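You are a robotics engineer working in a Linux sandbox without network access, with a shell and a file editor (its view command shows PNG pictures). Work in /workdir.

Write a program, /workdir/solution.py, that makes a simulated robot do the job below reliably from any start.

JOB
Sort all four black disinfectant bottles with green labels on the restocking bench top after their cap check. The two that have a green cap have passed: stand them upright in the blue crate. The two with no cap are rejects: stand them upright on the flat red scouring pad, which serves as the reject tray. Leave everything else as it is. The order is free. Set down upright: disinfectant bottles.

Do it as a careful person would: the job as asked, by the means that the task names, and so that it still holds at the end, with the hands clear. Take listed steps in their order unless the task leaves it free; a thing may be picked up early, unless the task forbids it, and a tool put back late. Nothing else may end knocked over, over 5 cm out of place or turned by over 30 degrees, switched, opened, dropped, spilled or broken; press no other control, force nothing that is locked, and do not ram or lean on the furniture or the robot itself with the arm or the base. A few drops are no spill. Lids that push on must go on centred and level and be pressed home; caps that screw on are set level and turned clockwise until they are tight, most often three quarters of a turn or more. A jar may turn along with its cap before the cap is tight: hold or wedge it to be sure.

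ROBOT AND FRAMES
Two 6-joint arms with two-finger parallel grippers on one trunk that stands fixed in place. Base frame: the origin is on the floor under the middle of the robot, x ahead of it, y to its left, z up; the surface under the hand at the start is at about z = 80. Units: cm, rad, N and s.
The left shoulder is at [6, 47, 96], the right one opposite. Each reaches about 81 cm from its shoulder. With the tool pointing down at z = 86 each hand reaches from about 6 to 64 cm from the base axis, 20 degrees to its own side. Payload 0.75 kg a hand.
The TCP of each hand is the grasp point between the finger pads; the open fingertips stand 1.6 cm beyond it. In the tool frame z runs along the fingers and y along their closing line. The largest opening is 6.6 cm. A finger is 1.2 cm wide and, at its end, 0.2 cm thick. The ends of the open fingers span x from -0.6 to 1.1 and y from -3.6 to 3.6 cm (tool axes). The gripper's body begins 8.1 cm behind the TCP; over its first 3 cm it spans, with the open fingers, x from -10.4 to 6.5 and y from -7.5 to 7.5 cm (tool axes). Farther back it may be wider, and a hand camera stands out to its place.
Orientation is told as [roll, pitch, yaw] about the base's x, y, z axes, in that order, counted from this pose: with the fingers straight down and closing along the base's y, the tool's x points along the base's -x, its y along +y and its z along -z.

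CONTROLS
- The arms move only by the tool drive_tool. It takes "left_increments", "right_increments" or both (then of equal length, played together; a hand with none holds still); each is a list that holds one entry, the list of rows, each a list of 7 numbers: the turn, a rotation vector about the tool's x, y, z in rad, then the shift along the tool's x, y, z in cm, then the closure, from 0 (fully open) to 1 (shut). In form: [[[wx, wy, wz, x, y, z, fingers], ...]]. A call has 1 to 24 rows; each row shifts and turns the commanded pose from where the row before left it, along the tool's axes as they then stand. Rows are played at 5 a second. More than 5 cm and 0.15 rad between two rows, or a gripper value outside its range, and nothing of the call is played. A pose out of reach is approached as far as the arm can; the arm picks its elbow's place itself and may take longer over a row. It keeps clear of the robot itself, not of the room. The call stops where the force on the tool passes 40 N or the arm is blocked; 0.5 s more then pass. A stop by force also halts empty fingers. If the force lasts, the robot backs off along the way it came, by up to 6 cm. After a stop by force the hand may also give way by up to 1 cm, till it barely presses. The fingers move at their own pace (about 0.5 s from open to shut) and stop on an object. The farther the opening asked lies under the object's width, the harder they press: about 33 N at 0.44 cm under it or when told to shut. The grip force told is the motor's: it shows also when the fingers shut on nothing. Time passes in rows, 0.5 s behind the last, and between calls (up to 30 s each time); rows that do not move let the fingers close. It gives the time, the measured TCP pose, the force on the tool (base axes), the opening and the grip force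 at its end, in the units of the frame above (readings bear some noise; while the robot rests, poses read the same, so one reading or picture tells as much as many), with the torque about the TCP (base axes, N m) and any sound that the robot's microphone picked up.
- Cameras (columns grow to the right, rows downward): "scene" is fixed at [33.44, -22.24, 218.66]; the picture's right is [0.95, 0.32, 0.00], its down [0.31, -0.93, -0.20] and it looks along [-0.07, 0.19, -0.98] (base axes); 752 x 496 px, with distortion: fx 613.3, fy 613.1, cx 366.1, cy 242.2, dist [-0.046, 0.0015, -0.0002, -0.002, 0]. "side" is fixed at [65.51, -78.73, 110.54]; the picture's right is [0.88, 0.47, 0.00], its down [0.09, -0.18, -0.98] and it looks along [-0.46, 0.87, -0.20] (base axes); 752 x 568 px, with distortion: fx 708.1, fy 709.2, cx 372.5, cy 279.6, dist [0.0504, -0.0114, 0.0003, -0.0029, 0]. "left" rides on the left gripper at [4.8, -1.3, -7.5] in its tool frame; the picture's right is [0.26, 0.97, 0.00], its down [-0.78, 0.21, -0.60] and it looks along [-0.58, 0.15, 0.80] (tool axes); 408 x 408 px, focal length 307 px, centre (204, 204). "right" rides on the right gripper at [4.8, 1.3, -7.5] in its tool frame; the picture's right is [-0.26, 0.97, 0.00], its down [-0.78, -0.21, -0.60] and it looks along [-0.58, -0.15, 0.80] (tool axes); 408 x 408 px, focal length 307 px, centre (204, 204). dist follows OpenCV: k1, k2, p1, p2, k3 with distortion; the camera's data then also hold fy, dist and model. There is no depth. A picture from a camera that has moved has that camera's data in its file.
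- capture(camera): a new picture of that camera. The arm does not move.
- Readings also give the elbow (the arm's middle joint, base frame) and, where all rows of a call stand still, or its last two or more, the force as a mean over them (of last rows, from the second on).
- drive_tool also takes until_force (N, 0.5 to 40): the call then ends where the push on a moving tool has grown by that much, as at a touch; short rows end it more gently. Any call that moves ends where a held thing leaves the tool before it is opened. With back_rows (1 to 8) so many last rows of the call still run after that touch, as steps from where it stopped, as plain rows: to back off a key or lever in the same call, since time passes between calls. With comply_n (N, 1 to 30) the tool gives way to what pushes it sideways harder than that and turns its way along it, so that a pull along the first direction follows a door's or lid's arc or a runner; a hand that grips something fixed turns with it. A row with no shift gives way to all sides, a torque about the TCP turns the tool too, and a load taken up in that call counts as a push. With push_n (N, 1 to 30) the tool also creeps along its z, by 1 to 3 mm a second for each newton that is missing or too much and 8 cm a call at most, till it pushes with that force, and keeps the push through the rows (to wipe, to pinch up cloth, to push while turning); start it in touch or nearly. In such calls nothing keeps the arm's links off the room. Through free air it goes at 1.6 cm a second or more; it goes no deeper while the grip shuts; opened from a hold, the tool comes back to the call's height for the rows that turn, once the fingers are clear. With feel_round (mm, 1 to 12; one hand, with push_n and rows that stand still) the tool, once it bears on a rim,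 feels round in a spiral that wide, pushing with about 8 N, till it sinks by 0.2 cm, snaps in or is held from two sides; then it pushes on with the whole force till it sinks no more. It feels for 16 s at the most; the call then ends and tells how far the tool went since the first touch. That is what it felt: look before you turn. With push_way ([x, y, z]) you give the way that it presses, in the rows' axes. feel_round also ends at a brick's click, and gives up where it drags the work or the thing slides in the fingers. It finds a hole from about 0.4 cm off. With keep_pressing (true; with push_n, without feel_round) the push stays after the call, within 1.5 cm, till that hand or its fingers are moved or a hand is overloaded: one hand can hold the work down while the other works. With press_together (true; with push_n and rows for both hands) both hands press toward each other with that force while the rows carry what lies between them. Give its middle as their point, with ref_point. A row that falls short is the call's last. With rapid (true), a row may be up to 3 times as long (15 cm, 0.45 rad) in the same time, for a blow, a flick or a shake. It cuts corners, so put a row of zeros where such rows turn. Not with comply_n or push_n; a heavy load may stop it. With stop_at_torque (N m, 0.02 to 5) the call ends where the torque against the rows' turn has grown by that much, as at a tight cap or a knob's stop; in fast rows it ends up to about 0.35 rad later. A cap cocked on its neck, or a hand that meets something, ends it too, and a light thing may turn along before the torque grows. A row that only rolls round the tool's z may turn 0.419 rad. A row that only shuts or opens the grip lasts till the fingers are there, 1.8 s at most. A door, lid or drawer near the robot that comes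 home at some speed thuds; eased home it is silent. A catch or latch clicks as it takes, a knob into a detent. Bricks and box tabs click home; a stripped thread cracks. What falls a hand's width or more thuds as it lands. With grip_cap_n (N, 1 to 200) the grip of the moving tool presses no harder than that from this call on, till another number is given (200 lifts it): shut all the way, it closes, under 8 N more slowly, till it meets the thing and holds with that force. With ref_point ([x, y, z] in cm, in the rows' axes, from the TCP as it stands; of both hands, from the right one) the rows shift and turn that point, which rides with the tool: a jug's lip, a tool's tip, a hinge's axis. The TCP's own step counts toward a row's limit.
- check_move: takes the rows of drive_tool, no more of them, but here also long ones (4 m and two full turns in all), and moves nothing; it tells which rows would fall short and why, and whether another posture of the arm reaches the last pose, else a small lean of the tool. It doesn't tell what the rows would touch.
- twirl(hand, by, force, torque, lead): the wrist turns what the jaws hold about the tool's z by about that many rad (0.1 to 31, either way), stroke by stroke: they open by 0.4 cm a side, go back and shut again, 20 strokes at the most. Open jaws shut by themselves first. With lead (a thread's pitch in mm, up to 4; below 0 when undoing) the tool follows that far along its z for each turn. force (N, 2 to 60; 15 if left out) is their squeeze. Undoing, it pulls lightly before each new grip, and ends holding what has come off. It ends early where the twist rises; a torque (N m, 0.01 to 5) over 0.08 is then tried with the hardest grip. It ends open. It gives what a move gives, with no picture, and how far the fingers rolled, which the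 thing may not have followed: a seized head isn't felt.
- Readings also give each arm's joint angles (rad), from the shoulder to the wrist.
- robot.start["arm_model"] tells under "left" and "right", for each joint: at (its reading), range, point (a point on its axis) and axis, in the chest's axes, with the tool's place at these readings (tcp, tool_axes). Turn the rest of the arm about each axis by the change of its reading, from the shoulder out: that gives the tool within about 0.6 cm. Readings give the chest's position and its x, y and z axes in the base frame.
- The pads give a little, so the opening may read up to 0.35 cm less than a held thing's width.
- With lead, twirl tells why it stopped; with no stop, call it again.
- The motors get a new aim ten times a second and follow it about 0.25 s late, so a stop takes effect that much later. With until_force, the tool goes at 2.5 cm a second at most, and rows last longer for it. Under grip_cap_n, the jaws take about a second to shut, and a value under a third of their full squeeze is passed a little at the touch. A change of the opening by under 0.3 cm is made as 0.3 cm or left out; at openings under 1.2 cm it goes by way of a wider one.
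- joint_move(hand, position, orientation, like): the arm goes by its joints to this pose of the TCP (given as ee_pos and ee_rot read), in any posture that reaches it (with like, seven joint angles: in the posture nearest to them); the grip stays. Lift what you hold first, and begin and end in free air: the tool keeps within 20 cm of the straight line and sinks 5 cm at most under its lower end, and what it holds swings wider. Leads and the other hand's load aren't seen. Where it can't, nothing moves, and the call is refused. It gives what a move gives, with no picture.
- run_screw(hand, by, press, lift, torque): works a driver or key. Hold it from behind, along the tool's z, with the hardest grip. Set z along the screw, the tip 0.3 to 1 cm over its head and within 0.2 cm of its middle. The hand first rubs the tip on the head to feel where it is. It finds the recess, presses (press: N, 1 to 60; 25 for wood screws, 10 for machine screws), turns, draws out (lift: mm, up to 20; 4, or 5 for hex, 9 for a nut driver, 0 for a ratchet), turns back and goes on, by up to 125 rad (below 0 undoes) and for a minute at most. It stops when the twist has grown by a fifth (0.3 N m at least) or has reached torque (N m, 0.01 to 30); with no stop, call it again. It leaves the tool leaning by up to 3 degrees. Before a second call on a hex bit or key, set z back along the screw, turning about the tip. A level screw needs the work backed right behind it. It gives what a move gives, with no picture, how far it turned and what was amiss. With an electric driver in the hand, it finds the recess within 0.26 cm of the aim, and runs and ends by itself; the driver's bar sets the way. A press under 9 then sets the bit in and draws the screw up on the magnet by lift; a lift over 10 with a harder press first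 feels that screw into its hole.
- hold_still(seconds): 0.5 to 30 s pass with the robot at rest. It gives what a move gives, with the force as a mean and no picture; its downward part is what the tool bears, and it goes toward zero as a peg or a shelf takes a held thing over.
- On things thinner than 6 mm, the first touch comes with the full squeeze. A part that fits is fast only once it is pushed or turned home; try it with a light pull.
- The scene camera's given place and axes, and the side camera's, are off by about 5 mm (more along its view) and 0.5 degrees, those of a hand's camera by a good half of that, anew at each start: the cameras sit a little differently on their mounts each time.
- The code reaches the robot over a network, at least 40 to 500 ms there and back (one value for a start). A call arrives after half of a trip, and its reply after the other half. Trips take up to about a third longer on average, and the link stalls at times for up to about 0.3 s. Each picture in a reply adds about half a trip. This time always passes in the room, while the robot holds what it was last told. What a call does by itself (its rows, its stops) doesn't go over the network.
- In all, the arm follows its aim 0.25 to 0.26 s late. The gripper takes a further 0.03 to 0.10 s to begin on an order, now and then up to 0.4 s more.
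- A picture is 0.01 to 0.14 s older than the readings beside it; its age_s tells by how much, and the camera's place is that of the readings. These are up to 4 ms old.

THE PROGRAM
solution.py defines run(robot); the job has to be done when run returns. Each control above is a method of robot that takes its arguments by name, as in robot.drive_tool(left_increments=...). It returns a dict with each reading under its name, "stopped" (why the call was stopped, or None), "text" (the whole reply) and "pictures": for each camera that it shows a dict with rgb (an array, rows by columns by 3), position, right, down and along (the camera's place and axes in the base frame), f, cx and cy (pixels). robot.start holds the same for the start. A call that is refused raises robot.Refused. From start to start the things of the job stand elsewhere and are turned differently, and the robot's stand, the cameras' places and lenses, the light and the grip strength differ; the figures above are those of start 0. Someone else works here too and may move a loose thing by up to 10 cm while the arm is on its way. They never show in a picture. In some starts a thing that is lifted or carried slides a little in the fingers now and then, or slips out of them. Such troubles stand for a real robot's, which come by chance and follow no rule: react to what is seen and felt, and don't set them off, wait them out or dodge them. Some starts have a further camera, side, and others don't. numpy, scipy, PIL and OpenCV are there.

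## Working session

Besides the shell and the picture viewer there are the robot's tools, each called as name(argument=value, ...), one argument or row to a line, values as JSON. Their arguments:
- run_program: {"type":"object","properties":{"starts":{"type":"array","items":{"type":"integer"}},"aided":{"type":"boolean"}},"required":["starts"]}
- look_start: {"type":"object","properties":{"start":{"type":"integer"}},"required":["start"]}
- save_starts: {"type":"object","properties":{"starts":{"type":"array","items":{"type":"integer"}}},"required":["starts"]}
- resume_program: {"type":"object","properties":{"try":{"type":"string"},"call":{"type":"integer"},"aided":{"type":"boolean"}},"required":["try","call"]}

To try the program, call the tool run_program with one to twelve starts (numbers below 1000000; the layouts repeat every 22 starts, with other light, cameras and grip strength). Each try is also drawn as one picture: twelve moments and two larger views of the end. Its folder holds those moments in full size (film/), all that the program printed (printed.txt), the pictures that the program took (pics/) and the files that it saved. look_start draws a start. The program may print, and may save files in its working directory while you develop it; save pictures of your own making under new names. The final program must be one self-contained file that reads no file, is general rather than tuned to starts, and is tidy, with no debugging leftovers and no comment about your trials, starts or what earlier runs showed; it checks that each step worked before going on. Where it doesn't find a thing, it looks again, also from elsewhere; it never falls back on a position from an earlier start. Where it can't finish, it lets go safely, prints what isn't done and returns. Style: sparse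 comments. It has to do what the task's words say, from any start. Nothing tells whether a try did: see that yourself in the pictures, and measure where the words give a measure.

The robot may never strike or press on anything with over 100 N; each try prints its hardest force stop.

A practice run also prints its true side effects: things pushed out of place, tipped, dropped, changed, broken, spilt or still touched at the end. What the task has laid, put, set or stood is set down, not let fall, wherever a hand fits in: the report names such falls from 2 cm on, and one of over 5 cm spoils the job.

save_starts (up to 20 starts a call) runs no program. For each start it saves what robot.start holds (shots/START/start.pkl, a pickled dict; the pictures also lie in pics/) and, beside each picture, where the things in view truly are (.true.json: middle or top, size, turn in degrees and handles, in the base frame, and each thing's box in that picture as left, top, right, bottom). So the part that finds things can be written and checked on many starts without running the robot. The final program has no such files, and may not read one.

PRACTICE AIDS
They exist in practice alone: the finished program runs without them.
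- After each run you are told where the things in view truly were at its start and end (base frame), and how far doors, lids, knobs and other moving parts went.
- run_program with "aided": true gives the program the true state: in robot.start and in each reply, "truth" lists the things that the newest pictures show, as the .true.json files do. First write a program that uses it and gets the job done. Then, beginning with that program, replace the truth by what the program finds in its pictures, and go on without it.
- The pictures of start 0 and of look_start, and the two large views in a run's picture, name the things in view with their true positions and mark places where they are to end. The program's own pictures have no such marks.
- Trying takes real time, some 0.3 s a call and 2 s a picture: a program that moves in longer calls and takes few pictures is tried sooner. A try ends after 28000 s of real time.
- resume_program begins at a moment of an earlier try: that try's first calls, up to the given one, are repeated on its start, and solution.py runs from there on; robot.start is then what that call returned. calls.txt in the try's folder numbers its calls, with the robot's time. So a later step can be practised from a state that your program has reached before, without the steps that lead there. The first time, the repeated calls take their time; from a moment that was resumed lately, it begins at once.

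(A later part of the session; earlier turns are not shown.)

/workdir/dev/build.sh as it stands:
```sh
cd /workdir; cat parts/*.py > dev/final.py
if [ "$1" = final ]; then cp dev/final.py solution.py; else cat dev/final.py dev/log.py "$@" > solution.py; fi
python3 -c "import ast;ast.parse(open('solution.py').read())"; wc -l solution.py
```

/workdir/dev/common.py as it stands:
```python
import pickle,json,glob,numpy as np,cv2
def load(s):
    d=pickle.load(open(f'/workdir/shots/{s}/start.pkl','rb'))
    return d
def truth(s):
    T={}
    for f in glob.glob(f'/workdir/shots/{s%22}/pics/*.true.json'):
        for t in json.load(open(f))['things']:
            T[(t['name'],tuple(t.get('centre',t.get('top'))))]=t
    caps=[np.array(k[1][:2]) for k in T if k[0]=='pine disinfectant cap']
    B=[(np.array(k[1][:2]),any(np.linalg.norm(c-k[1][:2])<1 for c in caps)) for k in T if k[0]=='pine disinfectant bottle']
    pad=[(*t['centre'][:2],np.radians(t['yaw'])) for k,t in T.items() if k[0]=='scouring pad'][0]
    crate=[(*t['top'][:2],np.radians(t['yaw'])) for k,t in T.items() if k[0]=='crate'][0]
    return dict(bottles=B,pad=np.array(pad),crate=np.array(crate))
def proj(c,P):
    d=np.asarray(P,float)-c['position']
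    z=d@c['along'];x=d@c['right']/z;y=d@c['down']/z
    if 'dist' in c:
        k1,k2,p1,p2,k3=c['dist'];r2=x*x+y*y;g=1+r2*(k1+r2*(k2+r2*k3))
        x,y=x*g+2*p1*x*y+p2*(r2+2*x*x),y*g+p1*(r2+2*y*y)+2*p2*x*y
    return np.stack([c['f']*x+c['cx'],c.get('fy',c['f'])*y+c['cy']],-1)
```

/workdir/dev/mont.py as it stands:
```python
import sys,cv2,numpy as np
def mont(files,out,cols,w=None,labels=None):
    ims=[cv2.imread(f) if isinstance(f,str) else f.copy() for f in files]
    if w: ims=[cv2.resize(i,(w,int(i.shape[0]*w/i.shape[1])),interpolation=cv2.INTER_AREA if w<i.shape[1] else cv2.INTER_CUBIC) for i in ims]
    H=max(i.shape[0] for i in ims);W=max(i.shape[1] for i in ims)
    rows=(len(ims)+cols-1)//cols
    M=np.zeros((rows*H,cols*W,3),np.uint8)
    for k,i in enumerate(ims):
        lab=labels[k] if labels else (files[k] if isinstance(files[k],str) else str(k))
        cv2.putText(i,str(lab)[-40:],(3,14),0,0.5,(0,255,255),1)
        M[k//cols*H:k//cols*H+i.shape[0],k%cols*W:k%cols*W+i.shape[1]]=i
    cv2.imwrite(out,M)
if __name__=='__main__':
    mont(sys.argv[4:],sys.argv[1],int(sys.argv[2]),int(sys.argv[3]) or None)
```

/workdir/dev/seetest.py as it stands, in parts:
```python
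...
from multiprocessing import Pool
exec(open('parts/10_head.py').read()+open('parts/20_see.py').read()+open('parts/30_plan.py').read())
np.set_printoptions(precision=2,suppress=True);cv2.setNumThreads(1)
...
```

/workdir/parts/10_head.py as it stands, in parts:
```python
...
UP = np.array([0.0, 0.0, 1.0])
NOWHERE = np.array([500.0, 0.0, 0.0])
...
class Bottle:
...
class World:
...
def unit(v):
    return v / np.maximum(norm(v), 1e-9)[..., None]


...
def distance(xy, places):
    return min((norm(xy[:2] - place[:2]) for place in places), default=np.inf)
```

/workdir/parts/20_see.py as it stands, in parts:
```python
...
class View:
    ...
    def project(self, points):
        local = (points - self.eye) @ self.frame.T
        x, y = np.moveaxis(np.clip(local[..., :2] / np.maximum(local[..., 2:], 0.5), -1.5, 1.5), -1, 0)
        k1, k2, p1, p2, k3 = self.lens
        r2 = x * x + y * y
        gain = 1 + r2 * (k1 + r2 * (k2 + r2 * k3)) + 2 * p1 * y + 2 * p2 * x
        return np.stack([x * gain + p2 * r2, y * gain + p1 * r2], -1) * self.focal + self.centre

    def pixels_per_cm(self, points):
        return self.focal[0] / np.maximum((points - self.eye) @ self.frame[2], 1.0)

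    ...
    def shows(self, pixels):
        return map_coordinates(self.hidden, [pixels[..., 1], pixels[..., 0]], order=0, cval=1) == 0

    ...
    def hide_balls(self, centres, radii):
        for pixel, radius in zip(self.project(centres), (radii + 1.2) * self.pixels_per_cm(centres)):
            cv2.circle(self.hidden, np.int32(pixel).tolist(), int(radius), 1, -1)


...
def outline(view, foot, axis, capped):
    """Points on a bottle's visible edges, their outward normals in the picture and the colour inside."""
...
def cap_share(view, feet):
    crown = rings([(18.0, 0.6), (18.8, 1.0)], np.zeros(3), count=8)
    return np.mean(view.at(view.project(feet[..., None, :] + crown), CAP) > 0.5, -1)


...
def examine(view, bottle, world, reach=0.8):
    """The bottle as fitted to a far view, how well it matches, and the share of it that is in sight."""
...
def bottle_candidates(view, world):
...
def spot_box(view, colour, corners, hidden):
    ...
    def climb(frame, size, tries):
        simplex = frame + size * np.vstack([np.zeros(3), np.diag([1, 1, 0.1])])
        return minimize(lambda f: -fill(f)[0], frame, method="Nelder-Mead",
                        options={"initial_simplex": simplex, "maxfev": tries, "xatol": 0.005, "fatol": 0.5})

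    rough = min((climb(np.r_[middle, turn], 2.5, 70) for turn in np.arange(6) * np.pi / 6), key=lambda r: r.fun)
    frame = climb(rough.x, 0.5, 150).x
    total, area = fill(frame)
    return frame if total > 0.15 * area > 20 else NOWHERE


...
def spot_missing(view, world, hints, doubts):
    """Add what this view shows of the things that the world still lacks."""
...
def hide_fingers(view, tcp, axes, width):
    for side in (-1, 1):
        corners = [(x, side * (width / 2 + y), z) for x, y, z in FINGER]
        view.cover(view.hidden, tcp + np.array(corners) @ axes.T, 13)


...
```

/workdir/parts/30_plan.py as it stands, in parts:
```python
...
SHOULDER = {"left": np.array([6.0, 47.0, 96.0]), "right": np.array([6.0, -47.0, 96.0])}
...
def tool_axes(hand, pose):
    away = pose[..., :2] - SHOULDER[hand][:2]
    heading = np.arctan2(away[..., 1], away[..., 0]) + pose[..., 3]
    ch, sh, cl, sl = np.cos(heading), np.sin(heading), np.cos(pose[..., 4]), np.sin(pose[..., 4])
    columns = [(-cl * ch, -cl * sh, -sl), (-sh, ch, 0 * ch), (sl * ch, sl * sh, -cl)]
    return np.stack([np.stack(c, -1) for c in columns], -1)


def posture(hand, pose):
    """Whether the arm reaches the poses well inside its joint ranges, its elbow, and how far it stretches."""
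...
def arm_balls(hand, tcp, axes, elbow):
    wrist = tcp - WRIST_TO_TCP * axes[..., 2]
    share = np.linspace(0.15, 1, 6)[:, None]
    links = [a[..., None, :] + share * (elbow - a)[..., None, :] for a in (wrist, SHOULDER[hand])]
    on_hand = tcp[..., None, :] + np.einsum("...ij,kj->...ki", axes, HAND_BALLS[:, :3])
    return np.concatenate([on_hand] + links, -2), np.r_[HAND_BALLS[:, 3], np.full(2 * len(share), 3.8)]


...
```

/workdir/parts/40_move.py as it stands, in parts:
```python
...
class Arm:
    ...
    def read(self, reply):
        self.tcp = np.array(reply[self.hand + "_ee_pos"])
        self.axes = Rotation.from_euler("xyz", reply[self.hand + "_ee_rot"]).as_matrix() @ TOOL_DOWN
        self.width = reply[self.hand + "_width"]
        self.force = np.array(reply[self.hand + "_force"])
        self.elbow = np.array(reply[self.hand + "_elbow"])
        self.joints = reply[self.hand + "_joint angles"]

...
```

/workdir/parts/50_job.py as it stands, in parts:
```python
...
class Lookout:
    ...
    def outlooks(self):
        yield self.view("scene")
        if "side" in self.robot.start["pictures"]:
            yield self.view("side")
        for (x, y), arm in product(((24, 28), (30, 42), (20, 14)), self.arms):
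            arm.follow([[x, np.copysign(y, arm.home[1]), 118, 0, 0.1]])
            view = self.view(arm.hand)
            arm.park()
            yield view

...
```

View /workdir/dev/m1.png

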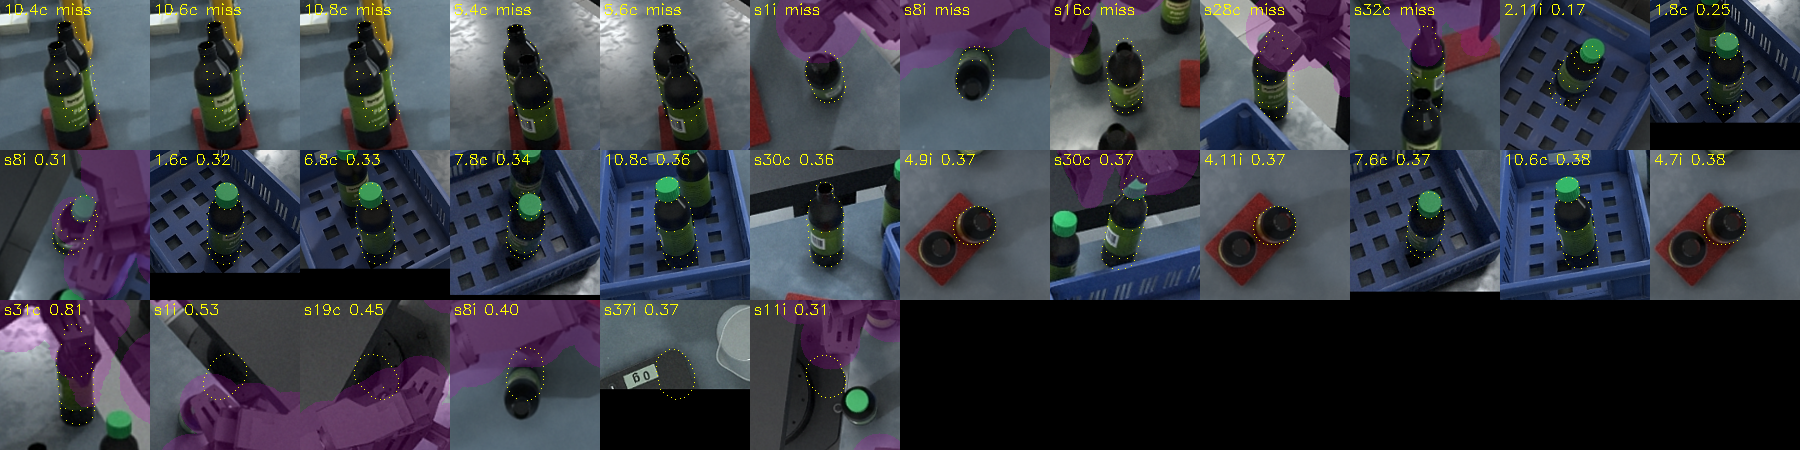

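run_program(
  starts=[49,54,47,60],
  aided=true,
)

```text
start 49: the program ran to its end; ended at 1208 s after 549 calls; force stops 0; side effects: none; picture: runs/006_start49/film.png
truly, at the start (base frame, cm): pine disinfectant bottle middle [33.5, 16.0, 89.3], turned 67.0 degrees; crate top [63.5, 24.0, 81.2], turned -163.0 degrees; pine disinfectant bottle middle [33.2, -2.4, 89.3], turned -135.0 degrees; pine disinfectant bottle middle [31.9, -19.3, 89.3], turned -10.0 degrees; scouring pad middle [52.9, -11.3, 80.5], turned 61.0 degrees; pine disinfectant bottle middle [47.3, -27.5, 89.3], turned 132.0 degrees; pine disinfectant cap middle [33.5, 16.0, 97.9], turned 67.0 degrees; pine disinfectant cap middle [33.2, -2.4, 97.9], turned -135.0 degrees; plastic crate middle [63.5, 24.0, 86.0], turned -163.0 degrees
truly, at the end (base frame, cm): pine disinfectant bottle middle [33.5, 16.0, 89.3], turned 67.0 degrees; crate top [63.5, 24.0, 81.2], turned -163.0 degrees; pine disinfectant bottle middle [33.2, -2.4, 89.3], turned -135.0 degrees; pine disinfectant bottle middle [55.0, -8.6, 90.1], turned -18.0 degrees; scouring pad middle [52.9, -11.3, 80.4], turned 61.0 degrees; pine disinfectant bottle middle [47.3, -27.5, 89.3], turned 132.0 degrees; pine disinfectant cap middle [33.5, 16.0, 97.9], turned 67.0 degrees; bathroom cleaner cap middle [55.0, -65.0, 104.0], turned -95.0 degrees; bathroom cleaner bottle middle [55.0, -65.0, 92.1], turned -95.0 degrees
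truly, parts that move: kitchen scale tare button slides from 0 (shut) to 2 (open) mm: -0 at the start, -0 to -0 on the way, -0 at the end; print key slides from 0 (shut) to 4 (open) mm: -0 at the start, -0 to -0 on the way, -0 at the end; clear key slides from 0 (shut) to 4 (open) mm: -0 at the start, -0 to -0 on the way, -0 at the end; floor soap pump slides from 0 (shut) to 30 (open) mm: -0 at the start, -0 to -0 on the way, -0 at the end; checker power switch turns from 8 (shut) to -8 (open) degrees: -8 at the start, -8 to -8 on the way, -8 at the end
Looking again: the hand camera does not show the bottle where it should be
Looking again: the hand camera does not show the bottle where it should be
Looking again: the hand camera does not show the bottle where it should be
Looking again: the hand camera does not show the bottle where it should be
Looking again: the hand camera does not show the bottle where it should be
Looking again: the hand camera does not show the bottle where it should be
Looking again: the hand camera does not show the bottle where it should be
Looking again: the hand camera does not show the bottle where it should be
Looking again: the hand camera does not show the bottle where it should be
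Looking again: the hand camera does not show the bottle where it should be
Looking again: the hand camera does not show the bottle where it should be
Looking again: the hand camera does not show the bottle where it should be
Looking again: the hand camera does not show the bottle where it should be
Looking again: the hand camera does not show the bottle where it should be
Looking again: the hand camera does not show the bottle where it should be
Looking again: the hand camera does not show the bottle where it should be
Looking again: the hand camera does not show the bottle where it should be
Looking again: the hand camera does not show the bottle where it should be
Looking again: the hand camera does not show the bottle where it should be
Looking again: the hand camera does not show the bottle where it should be
Looking again: the hand camera does not show the bottle where it should be
Looking again: the hand camera does not show the bottle where it should be
Looking again: the hand camera does not show the bottle where it should be
Looking again: the hand camera does not show the bottle where it should be
Not done: the capped bottle at [33.5 -1.7] is not in the crate.
Not done: the capped bottle at [33.8 16.7] is not in the crate.
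Not done: could not find an open bottle.

start 54: the program ran to its end; ended at 390 s after 193 calls; force stops 0; side effects: none; picture: runs/006_start54/film.png
truly, at the start (base frame, cm): pine disinfectant bottle middle [32.8, 10.2, 89.3], turned -45.0 degrees; crate top [57.9, 7.3, 81.2], turned 91.0 degrees; pine disinfectant bottle middle [39.5, -2.2, 89.3], turned -75.0 degrees; pine disinfectant bottle middle [34.8, -19.3, 89.3], turned -104.0 degrees; scouring pad middle [61.8, -37.1, 80.5], turned -82.0 degrees; pine disinfectant bottle middle [49.9, -25.4, 89.3], turned -180.0 degrees; pine disinfectant cap middle [32.8, 10.2, 97.9], turned -45.0 degrees; pine disinfectant cap middle [39.5, -2.2, 97.9], turned -75.0 degrees; plastic crate middle [57.9, 7.3, 86.0], turned 91.0 degrees
truly, at the end (base frame, cm): pine disinfectant bottle middle [32.8, 10.2, 89.3], turned -45.0 degrees; crate top [57.9, 7.3, 81.2], turned 91.0 degrees; pine disinfectant bottle middle [39.5, -2.2, 89.3], turned -75.0 degrees; pine disinfectant bottle middle [34.8, -19.3, 89.3], turned -104.0 degrees; scouring pad middle [61.8, -37.1, 80.5], turned -82.0 degrees; pine disinfectant bottle middle [49.9, -25.4, 89.3], turned -180.0 degrees; pine disinfectant cap middle [32.8, 10.2, 97.9], turned -45.0 degrees; bathroom cleaner cap middle [60.0, -65.0, 104.0], turned -95.0 degrees
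truly, parts that move: kitchen scale tare button slides from 0 (shut) to 2 (open) mm: -0 at the start, -0 to -0 on the way, -0 at the end
Looking again: the hand camera does not show the bottle where it should be
Looking again: the hand camera does not show the bottle where it should be
Looking again: the hand camera does not show the bottle where it should be
Looking again: the hand camera does not show the bottle where it should be
Looking again: the hand camera does not show the bottle where it should be
Looking again: the hand camera does not show the bottle where it should be
Looking again: the hand camera does not show the bottle where it should be
Looking again: the hand camera does not show the bottle where it should be
Looking again: the hand camera does not show the bottle where it should be
Looking again: the hand camera does not show the bottle where it should be
Looking again: the hand camera does not show the bottle where it should be
Looking again: the hand camera does not show the bottle where it should be
Looking again: the hand camera does not show the bottle where it should be
Looking again: the hand camera does not show the bottle where it should be
Looking again: the hand camera does not show the bottle where it should be
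Looking again: the hand camera does not show the bottle where it should be
Looking again: the hand camera does not show the bottle where it should be
Looking again: the hand camera does not show the bottle where it should be
Looking again: the hand camera does not show the bottle where it should be
Looking again: the hand camera does not show the bottle where it should be
Looking again: the hand camera does not show the bottle where it should be
Looking again: the hand camera does not show the bottle where it should be
Looking again: the hand camera does not show the bottle where it should be
Looking again: the hand camera does not show the bottle where it should be
Not done: the capped bottle at [39.2 -1.8] is not in the crate.
Not done: the capped bottle at [32.4 10.6] is not in the crate.
Not done: the open bottle at [ 34.4 -18.9] is not on the pad.
Not done: the open bottle at [ 49.6 -25. ] is not on the pad.

start 47: the program ran to its end; ended at 226 s after 150 calls; force stops 0; side effects: none; picture: runs/006_start47/film.png
truly, at the start (base frame, cm): pine disinfectant bottle middle [30.6, 27.3, 89.3], turned 108.0 degrees; crate top [54.4, 27.0, 81.2], turned 82.0 degrees; pine disinfectant bottle middle [27.8, 16.3, 89.3], turned 13.0 degrees; pine disinfectant bottle middle [33.9, 0.3, 89.3], turned -94.0 degrees; scouring pad middle [63.4, -7.3, 80.5], turned -169.0 degrees; pine disinfectant bottle middle [31.6, -24.9, 89.3], turned -100.0 degrees; pine disinfectant cap middle [30.6, 27.3, 97.9], turned 108.0 degrees; pine disinfectant cap middle [27.8, 16.3, 97.9], turned 13.0 degrees; plastic crate middle [54.4, 27.0, 86.0], turned 82.0 degrees
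truly, at the end (base frame, cm): pine disinfectant bottle middle [30.6, 27.3, 89.3], turned 108.0 degrees; crate top [54.4, 27.0, 81.2], turned 82.0 degrees; pine disinfectant bottle middle [53.6, 32.6, 90.5], turned 50.0 degrees; pine disinfectant bottle middle [65.8, -5.2, 90.0], turned -120.0 degrees; scouring pad middle [63.4, -7.3, 80.4], turned -169.0 degrees; pine disinfectant bottle middle [59.0, -7.7, 90.0], turned -109.0 degrees; pine disinfectant cap middle [30.6, 27.3, 97.9], turned 108.0 degrees; bathroom cleaner cap middle [55.0, -60.0, 104.0], turned -95.0 degrees; pine disinfectant cap middle [53.6, 32.6, 99.1], turned 50.0 degrees; bathroom cleaner bottle middle [55.0, -60.0, 92.1], turned -95.0 degrees; toilet cleaner cap middle [56.4, -72.2, 101.1], turned -85.0 degrees; plastic crate middle [54.4, 27.0, 86.0], turned 82.0 degrees
truly, parts that move: kitchen scale tare button slides from 0 (shut) to 2 (open) mm: -0 at the start, -0 to -0 on the way, -0 at the end; floor soap pump slides from 0 (shut) to 30 (open) mm: -0 at the start, -0 to -0 on the way, -0 at the end; print key slides from 0 (shut) to 4 (open) mm: -0 at the start, -0 to -0 on the way, -0 at the end; clear key slides from 0 (shut) to 4 (open) mm: -0 at the start, -0 to -0 on the way, -0 at the end; checker power switch turns from 8 (shut) to -8 (open) degrees: -8 at the start, -8 to -8 on the way, -8 at the end
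Looking again: the hand camera does not show the bottle where it should be
Looking again: the two cameras disagree on the bottle's place
Looking again: the hand camera does not show the bottle where it should be
Looking again: the two cameras disagree on the bottle's place
Looking again: the hand camera does not show the bottle where it should be
Looking again: the hand camera does not show the bottle where it should be
Looking again: the hand camera does not show the bottle where it should be
Looking again: the hand camera does not show the bottle where it should be
Looking again: the hand camera does not show the bottle where it should be
Not done: the capped bottle at [76.8 -0.5] is not in the crate.

start 60: the program ran to its end; ended at 921 s after 420 calls; force stops 0; side effects: none; picture: runs/006_start60/film.png
truly, at the start (base frame, cm): pine disinfectant bottle middle [44.0, 5.4, 89.3], turned 13.0 degrees; crate top [59.2, 29.9, 81.2], turned 157.0 degrees; pine disinfectant bottle middle [29.2, -9.5, 89.3], turned 176.0 degrees; pine disinfectant bottle middle [38.0, -14.3, 89.3], turned 57.0 degrees; scouring pad middle [54.7, -7.2, 80.5], turned 9.0 degrees; pine disinfectant bottle middle [40.0, -27.9, 89.3], turned 16.0 degrees; pine disinfectant cap middle [29.2, -9.5, 97.9], turned 176.0 degrees; pine disinfectant cap middle [44.0, 5.4, 97.9], turned 13.0 degrees; plastic crate middle [59.2, 29.9, 86.0], turned 157.0 degrees
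truly, at the end (base frame, cm): pine disinfectant bottle middle [44.0, 5.4, 89.3], turned 13.0 degrees; crate top [59.2, 29.9, 81.2], turned 157.0 degrees; pine disinfectant bottle middle [54.1, 37.7, 90.5], turned -96.0 degrees; pine disinfectant bottle middle [58.5, -7.5, 90.1], turned 55.0 degrees; scouring pad middle [54.7, -7.2, 80.4], turned 9.0 degrees; pine disinfectant bottle middle [40.0, -27.9, 89.3], turned 16.0 degrees; pine disinfectant cap middle [54.1, 37.7, 99.1], turned -96.0 degrees; bathroom cleaner cap middle [55.0, -60.0, 104.0], turned -95.0 degrees; bathroom cleaner bottle middle [55.0, -60.0, 92.1], turned -95.0 degrees; toilet cleaner cap middle [56.4, -72.2, 101.1], turned -85.0 degrees
truly, parts that move: kitchen scale tare button slides from 0 (shut) to 2 (open) mm: -0 at the start, -0 to -0 on the way, -0 at the end; floor soap pump slides from 0 (shut) to 30 (open) mm: -0 at the start, -0 to -0 on the way, -0 at the end; print key slides from 0 (shut) to 4 (open) mm: -0 at the start, -0 to -0 on the way, -0 at the end; clear key slides from 0 (shut) to 4 (open) mm: -0 at the start, -0 to -0 on the way, -0 at the end; checker power switch turns from 8 (shut) to -8 (open) degrees: -8 at the start, -8 to -8 on the way, -8 at the end
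Looking again: the hand camera does not show the bottle where it should be
Looking again: the hand camera does not show the bottle where it should be
Looking again: the two cameras disagree on the bottle's place
Looking again: the hand camera does not show the bottle where it should be
Looking again: the hand camera does not show the bottle where it should be
Looking again: the hand camera does not show the bottle where it should be
Looking again: the hand camera does not show the bottle where it should be
Looking again: the hand camera does not show the bottle where it should be
Looking again: the hand camera does not show the bottle where it should be
Looking again: the hand camera does not show the bottle where it should be
Looking again: the hand camera does not show the bottle where it should be
Looking again: the hand camera does not show the bottle where it should be
Looking again: the hand camera does not show the bottle where it should be
Looking again: the hand camera does not show the bottle where it should be
Looking again: the hand camera does not show the bottle where it should be
Looking again: the hand camera does not show the bottle where it should be
Looking again: the hand camera does not show the bottle where it should be
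Looking again: the hand camera does not show the bottle where it should be
Looking again: the hand camera does not show the bottle where it should be
Looking again: the hand camera does not show the bottle where it should be
Not done: could not find a capped bottle.
Not done: could not find an open bottle.
```

```bash
cd /workdir && head -22 runs/006_start54/trace.txt | cut -c1-220; cat > dev/logs.py <<'EOF'
import sys,time,pickle,glob;sys.path.insert(0,'dev')
from mont import mont
exec(''.join(open(f).read() for f in sorted(glob.glob('parts/*.py'))))
np.set_printoptions(precision=2,suppress=True)
def loadlog(d):
    L=pickle.load(open(d+'/log.pkl','rb'))
    for e in L:
        if e['pic']['rgb'].ndim<3: e['pic']['rgb']=cv2.imdecode(e['pic']['rgb'],1)
    return L
def mkview(e):
    v=View(e['pic'])
    for h,(tcp,axes,w,el) in e['arms'].items():
        if h==e['cam']: hide_fingers(v,tcp,axes,w)
        else: v.hide_balls(*arm_balls(h,tcp,axes,el))
    return v
def draw(v,e,things=()):
    im=e['pic']['rgb'][...,::-1].copy();im[v.hidden>0]=im[v.hidden>0]*.8+[40,0,40]
    for foot,axis,capped in things:
        for p in v.project(outline(v,foot,axis,capped)[0][::2]): cv2.circle(im,np.int32(p.round()).tolist(),1,(0,255,255),-1)
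    return im
if __name__=='__main__':
    L=loadlog(sys.argv[1]);I=[int(i) for i in sys.argv[2:]]
    mont([draw(mkview(L[i]),L[i]) for i in I],'dev/m1.png',min(4,len(I)),450,I)
EOF
python3 dev/logs.py runs/006_start54 1 2 3 4
```

```text
survey o[ 49.6 -25.   80. ] C[39.2 -1.8 80. ] o[ 34.5 -18.9  80. ] C[32.4 10.6 80. ] pad[ 61.4  -36.8    1.71] crate[57.48  7.73  1.59] local []
move right [ 49.59 -24.95  97.7    0.     0.35] [ 61.79 -33.01  98.6    0.     0.35]
  weak 1 0.0
  !! sight the hand camera does not show the bottle where it should be
survey C[39.2 -1.8 80. ] o[ 34.4 -18.9  80. ] C[32.4 10.6 80. ] o[ 49.6 -25.   80. ] pad[ 61.4  -36.79   1.71] crate[57.48  7.73  1.59] local []
move right [ 34.43 -18.88  97.7    0.     0.35] [ 61.79 -33.01  98.6    0.     0.35]
  sight 3 [ 35.5  -19.54  97.63] moved [ 1.07 -0.66 -0.07] tool [-2.97 -1.1   8.92] axis [-4.2  3.8] w 6.6
  glance C[39.2 -1.8 80. ] C[32.4 10.6 80. ] o[ 49.6 -25.   80. ] pad[ 61.4  -36.79   1.71] crate[57.48  7.73  1.59]
  weak 5 0.0
  !! sight the hand camera does not show the bottle where it should be
survey C[39.2 -1.8 80. ] C[32.4 10.6 80. ] o[ 34.4 -18.9  80. ] o[ 49.6 -25.   80. ] pad[ 61.4  -36.78   1.7 ] crate[57.48  7.73  1.59] local []
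move right [ 34.43 -18.86  97.7    0.     0.35] [ 61.81 -33.    98.6    0.     0.35]
  sight 7 [ 35.49 -19.53  97.64] moved [ 1.06 -0.67 -0.06] tool [-2.99 -1.    8.96] axis [-4.2  3.8] w 6.6
  glance C[39.2 -1.8 80. ] C[32.4 10.6 80. ] o[ 49.6 -25.   80. ] pad[ 61.4  -36.78   1.7 ] crate[57.48  7.73  1.59]
  weak 9 0.0
  !! sight the hand camera does not show the bottle where it should be
survey C[32.4 10.6 80. ] C[39.2 -1.8 80. ] o[ 34.4 -18.9  80. ] o[ 49.6 -25.   80. ] pad[ 61.4  -36.79   1.71] crate[57.71  7.79  1.61] local []
move right [ 34.45 -18.87  97.7    0.     0.35] [ 61.79 -33.    98.6    0.     0.35]
  sight 11 [ 35.57 -19.55  97.63] moved [ 1.13 -0.68 -0.07] tool [-2.88 -1.16  9.05] axis [-4.1  3.8] w 6.6
  glance C[32.4 10.6 80. ] C[39.2 -1.8 80. ] o[ 49.6 -25.   80. ] pad[ 61.4  -36.79   1.71] crate[57.71  7.79  1.61]
  weak 13 0.0
  !! sight the hand camera does not show the bottle where it should be
```

View /workdir/dev/m1.png

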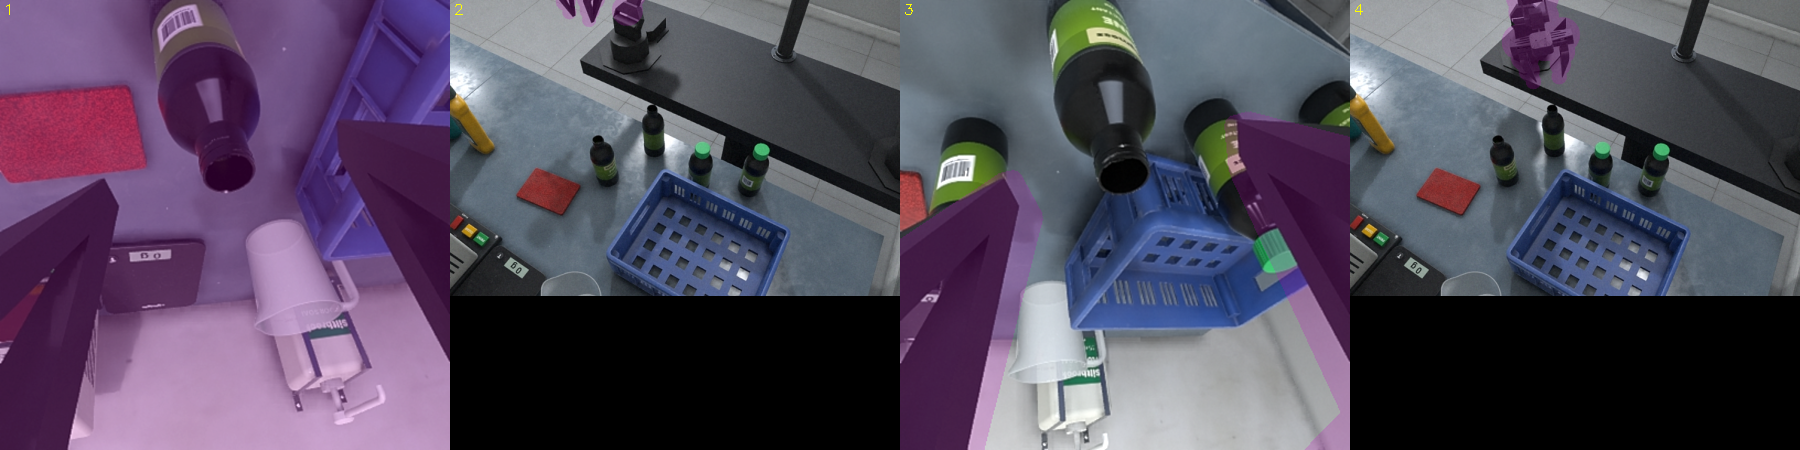

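```bash
cd /workdir && python3 - <<'EOF'
s=open('parts/20_see.py').read()
s=s.replace('''        for pixel, radius in zip(self.project(centres), (radii + 1.2) * self.pixels_per_cm(centres)):
            cv2.circle(self.hidden, np.int32(pixel).tolist(), int(radius), 1, -1)
''','''        for centre, radius in zip(centres, radii + 1.2):
            if unit(centre - self.eye) @ self.frame[2] > 0.6:
                pixel = np.int32(self.project(centre)).tolist()
                cv2.circle(self.hidden, pixel, int(radius * self.pixels_per_cm(centre)), 1, -1)
''')
open('parts/20_see.py','w').write(s)
EOF
sh dev/build.sh; cat > dev/t.py <<'EOF'
import sys;sys.path.insert(0,'dev')
from logs import *
ims=[]
for d in ('runs/006_start49','runs/006_start47','runs/006_start60'):
    L=loadlog(d);seen=set()
    for i,e in enumerate(L):
        if e['cam'] in SHOULDER and e['arms'][e['cam']][0][2]>113:
            k=tuple((e['arms'][e['cam']][0][:2]/7).round())
            if k in seen: continue
            seen.add(k);v=mkview(e);w=spot_missing(v,World([],NOWHERE,NOWHERE),[],[])
            B=[t['centre'] for t in e['truth'] if t['name']=='pine disinfectant bottle']
            print(d[-2:],i,len(B),[(b.capped,b.foot[:2].round().tolist(),round(float(distance(b.foot,B)),1),round(float(examine(v,b,w)[1]),2)) for b in w.bottles],w.pad.round(1),w.crate.round(1))
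            ims.append(draw(v,e,[(b.foot,UP,b.capped) for b in w.bottles]))
mont(ims,'dev/m1.png',6,300)
EOF
python3 dev/t.py
```

```text
1094 solution.py
49 17 4 [(False, [57.0, -10.0], 2.1, 0.78), (True, [34.0, 15.0], 0.9, 0.52)] [ 54.9 -12.9   1.1] [62.5 24.5  0.3]
49 18 4 [(False, [56.0, -6.0], 3.1, 0.73), (False, [48.0, -25.0], 2.3, 0.65)] [53.6 -8.2  1.1] [63.2 28.1  0.3]
49 29 4 [] [500.   0.   0.] [65.3 24.6  0.3]
49 30 4 [] [500.   0.   0.] [500.   0.   0.]
49 31 4 [(True, [33.0, -3.0], 0.8, 0.68), (False, [55.0, -8.0], 0.4, 0.85), (True, [33.0, 16.0], 1.0, 0.61), (False, [49.0, -29.0], 2.2, 0.73)] [ 53.4 -11.8   1.1] [61.9 23.2  0.3]
49 48 4 [(True, [33.0, 19.0], 3.3, 0.85), (True, [33.0, -0.0], 2.3, 0.69)] [53.  -7.8  1.1] [62.8 28.   0.3]
47 40 4 [] [500.   0.   0.] [55.2 28.8  2.8]
47 41 4 [] [65.2 -7.1  0.2] [500.   0.   0.]
60 42 4 [(True, [43.0, 4.0], 1.9, 0.64)] [52.9 -9.5  0.2] [57.  28.3  2.7]
60 43 4 [(True, [30.0, -9.0], 1.2, 0.86), (True, [46.0, 5.0], 2.2, 0.69), (False, [60.0, -8.0], 2.1, 0.89), (False, [41.0, -28.0], 0.9, 0.77)] [56.7 -7.9  0.1] [63.6 29.6  2.7]
60 44 4 [] [500.   0.   0.] [58.2 28.2  2.7]
60 45 4 [(False, [41.0, -29.0], 1.3, 0.71)] [ 93.8 -42.9   0.1] [500.   0.   0.]
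60 46 4 [(True, [28.0, -11.0], 1.8, 0.63), (False, [56.0, -8.0], 2.4, 0.8), (False, [38.0, -30.0], 2.5, 0.66), (True, [42.0, 5.0], 1.8, 0.64)] [52.4 -8.1  0.2] [500.   0.   0.]
60 63 4 [(True, [46.0, 5.0], 1.5, 0.77), (True, [30.0, -9.0], 0.7, 0.74), (False, [60.0, -8.0], 1.4, 0.71)] [56.  -8.   0.1] [61.8 30.2  2.7]
60 128 4 [] [52.6 -9.1  0.2] [500.   0.   0.]
60 129 4 [] [500.   0.   0.] [500.   0.   0.]
```

View /workdir/dev/m1.png

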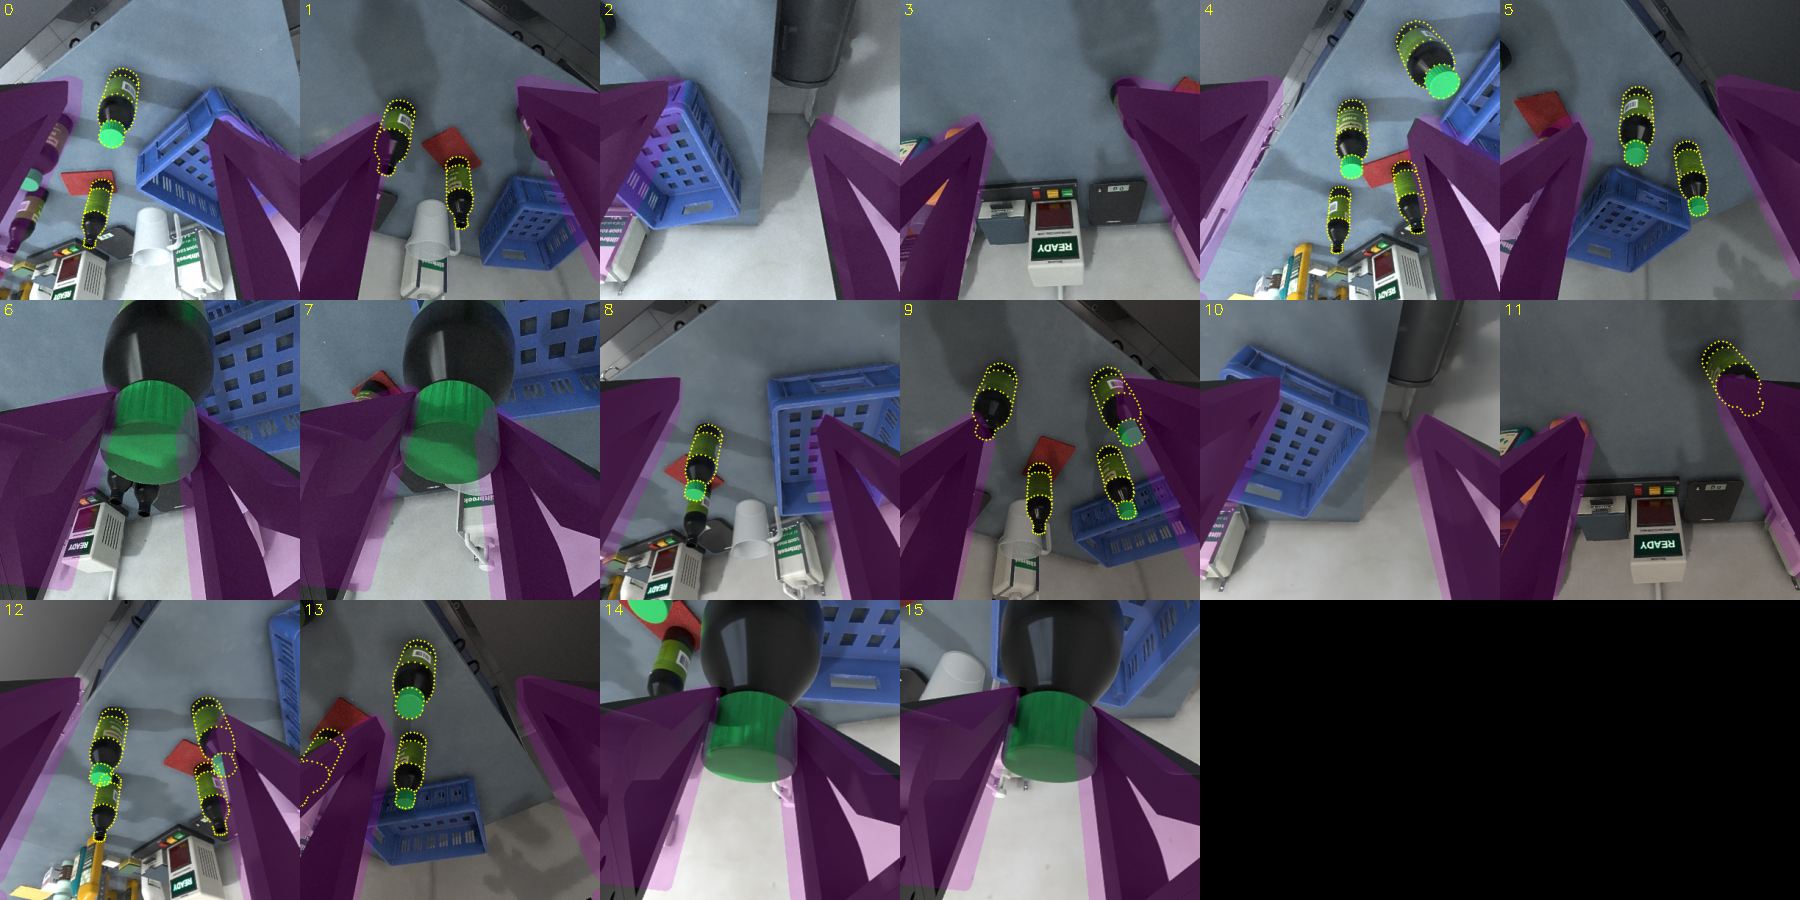

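```bash
cd /workdir && sed -i 's/return frame if total > 0.15 \* area > 20 else NOWHERE/return frame if total > 0.15 * area > 20 and frame[0] < SEARCH_X[1] else NOWHERE/' parts/20_see.py && sed -i 's/((24, 28), (30, 42), (20, 14))/((24, 28), (20, 14), (27, 37))/' parts/50_job.py && sh dev/build.sh && cat > dev/t.py <<'EOF'
import sys;sys.path.insert(0,'dev')
from logs import *
L=loadlog('runs/006_start47');ims=[]
for e in L[-2:]:
    v=mkview(e);w=spot_missing(v,World([],NOWHERE,NOWHERE),[],[])
    b=Bottle(np.array([76.8,-.5,80]),True);print(e['cam'],[(c.foot,c.capped,examine(v,c,replace(w,bottles=[]))[1:],cap_share(v,c.foot)) for c in bottle_candidates(v,w) if c.capped])
    ims.append(draw(v,e,[(b.foot,UP,True)]))
mont(ims,'dev/m1.png',2)
EOF
python3 dev/t.py
```

```text
1094 solution.py
scene [(array([29.48, 28.25, 80.  ]), True, (np.float64(0.8581024253065921), np.float64(1.0)), np.float64(1.0)), (array([77.45,  0.31, 80.  ]), True, (np.float64(0.07455807389372111), np.float64(1.0)), np.float64(1.0)), (array([ 75.68, -44.14,  80.  ]), True, (np.float64(0.09272944088461699), np.float64(1.0)), np.float64(0.6875)), (array([ 75.57, -39.  ,  80.  ]), True, (np.float64(0.13865297464406373), np.float64(1.0)), np.float64(0.6875)), (array([ 61.28, -42.75,  80.  ]), True, (np.float64(0.03492052966349299), np.float64(1.0)), np.float64(1.0)), (array([74.98, -3.  , 80.  ]), True, (np.float64(0.03457781581898039), np.float64(1.0)), np.float64(1.0)), (array([ 78.52, -42.73,  80.  ]), True, (np.float64(0.06131372535896024), np.float64(1.0)), np.float64(0.6875)), (array([80.38,  4.65, 80.  ]), True, (np.float64(0.03886351635535715), np.float64(1.0)), np.float64(0.375)), (array([ 78.54, -38.26,  80.  ]), True, (np.float64(0.05477608004297067), np.float64(1.0)), np.float64(0.6875)),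 (array([27.31, 25.42, 80.  ]), True, (np.float64(0.2015341688198141), np.float64(1.0)), np.float64(0.875)), (array([31.23, 30.89, 80.  ]), True, (np.float64(0.1404157192446739), np.float64(1.0)), np.float64(0.375)), (array([50.1 , 31.62, 81.2 ]), True, (np.float64(0.2527932195183951), np.float64(1.0)), np.float64(1.0))]
scene [(array([29.48, 28.26, 80.  ]), True, (np.float64(0.8626977399722736), np.float64(1.0)), np.float64(1.0)), (array([77.48,  0.48, 80.  ]), True, (np.float64(0.07751792189733647), np.float64(1.0)), np.float64(1.0)), (array([ 75.78, -44.07,  80.  ]), True, (np.float64(0.09648278489011834), np.float64(1.0)), np.float64(0.75)), (array([ 75.55, -39.02,  80.  ]), True, (np.float64(0.14233986878499777), np.float64(1.0)), np.float64(0.625)), (array([ 61.29, -42.74,  80.  ]), True, (np.float64(0.035771463739241), np.float64(1.0)), np.float64(1.0)), (array([74.98, -4.32, 80.  ]), True, (np.float64(0.030462475645449124), np.float64(0.9381201654936862)), np.float64(1.0)), (array([ 78.51, -42.79,  80.  ]), True, (np.float64(0.06394504221697299), np.float64(1.0)), np.float64(0.6875)), (array([80.51,  3.07, 80.  ]), True, (np.float64(0.03785582054702479), np.float64(1.0)), np.float64(0.5625)), (array([ 78.6 , -38.26,  80.  ]), True, (np.float64(0.053164062012775105), np.float64(1.0)), np.float64(0.6875)), (array([27.51, 25.71, 80.  ]), True, (np.float64(0.2717892938810539), np.float64(1.0)), np.float64(1.0)), (array([31.22, 30.93, 80.  ]), True, (np.float64(0.11702380041900731), np.float64(1.0)), np.float64(0.375)), (array([50.09, 31.58, 81.2 ]), True, (np.float64(0.25201438331631687), np.float64(1.0)), np.float64(1.0))]
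```

View /workdir/dev/m1.png

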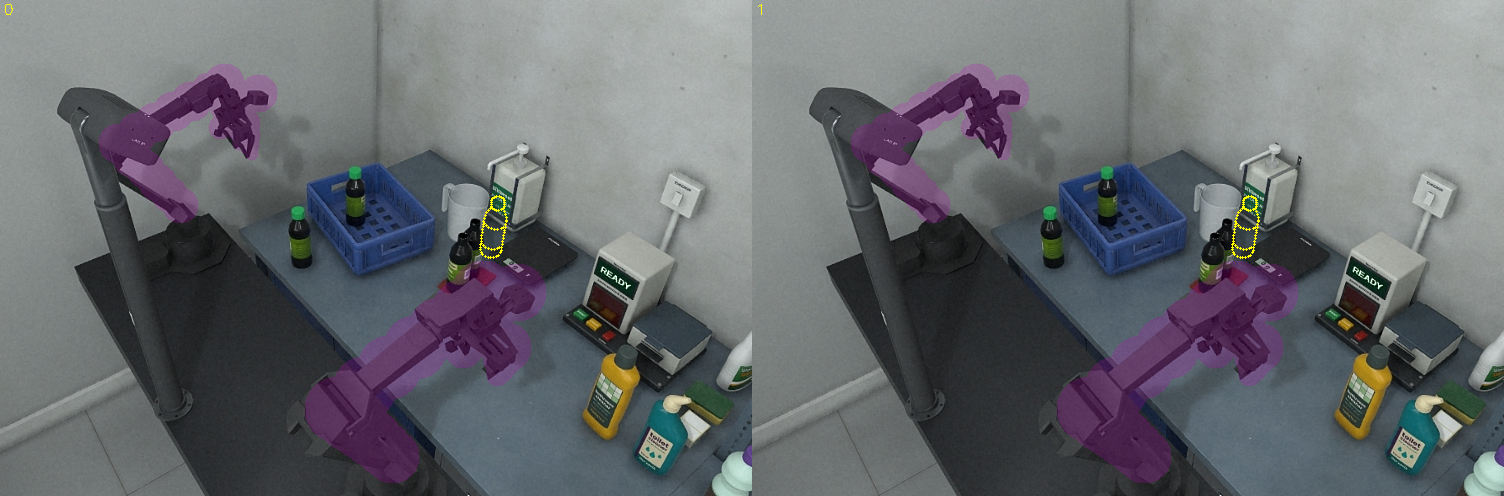

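```bash
cd /workdir && cat > dev/t.py <<'EOF'
import sys;sys.path.insert(0,'dev')
from logs import *
from common import load
H=[(25,47,112,0,.2),(20,47,108,0,0.1),(17,36,108,0,0.1),(22,47,128,0,.3),(13,31,110,0,.1),(17,58,110,0,.1),(19,38,128,0,.3)]
for h in H: print(h,posture('left',np.array(h,float)))
P=np.array(list(product(range(26,74,4),range(-44,41,4),(81,97))),float)
pics=[load(s)['pictures']['scene'] for s in range(40)]+[loadlog('runs/006_start47')[0]['pic']]
for s,p in enumerate(pics):
    v=View(p);o=[]
    for hand in SHOULDER:
        r=[]
        for h in H:
            q=np.array(h,float);q[1]*=np.sign(SHOULDER[hand][1]);v.hidden[:]=0;n0=v.shows(v.project(P)).sum()
            v.hide_balls(*arm_balls(hand,q[:3],tool_axes(hand,q),posture(hand,q)[1]));r.append(int(n0-v.shows(v.project(P)).sum()))
        o.append(r)
    if max(o[0][0],o[1][0])>45: print(s,v.eye.round(),len(P)-n0,*o)
EOF
python3 dev/t.py
```

```text
(25, 47, 112, 0, 0.2) (np.True_, array([ -7.8 ,  47.  , 123.31]), np.float64(38.64264378137382))
(20, 47, 108, 0, 0.1) (np.True_, array([-11.26,  47.  , 121.27]), np.float64(34.08365130104503))
(17, 36, 108, 0, 0.1) (np.True_, array([ -5.23,  58.23, 122.15]), np.float64(34.662375275526884))
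(22, 47, 128, 0, 0.3) (np.False_, array([ -4.07,  47.  , 124.89]), np.float64(52.093164367482196))
(13, 31, 110, 0, 0.1) (np.True_, array([  0.47,  59.64, 123.31]), np.float64(37.262067922984016))
(17, 58, 110, 0, 0.1) (np.True_, array([ -4.95,  36.05, 122.39]), np.float64(36.51137621295176))
(19, 38, 128, 0, 0.3) (np.False_, array([ -2.39,  52.81, 124.85]), np.float64(52.056962229370185))
13 [  5. -84. 229.] 0 [0, 0, 0, 0, 0, 0, 0] [48, 26, 22, 60, 6, 5, 50]
40 [-39. -97. 206.] 0 [0, 0, 0, 0, 0, 0, 0] [130, 106, 85, 164, 103, 98, 168]
```

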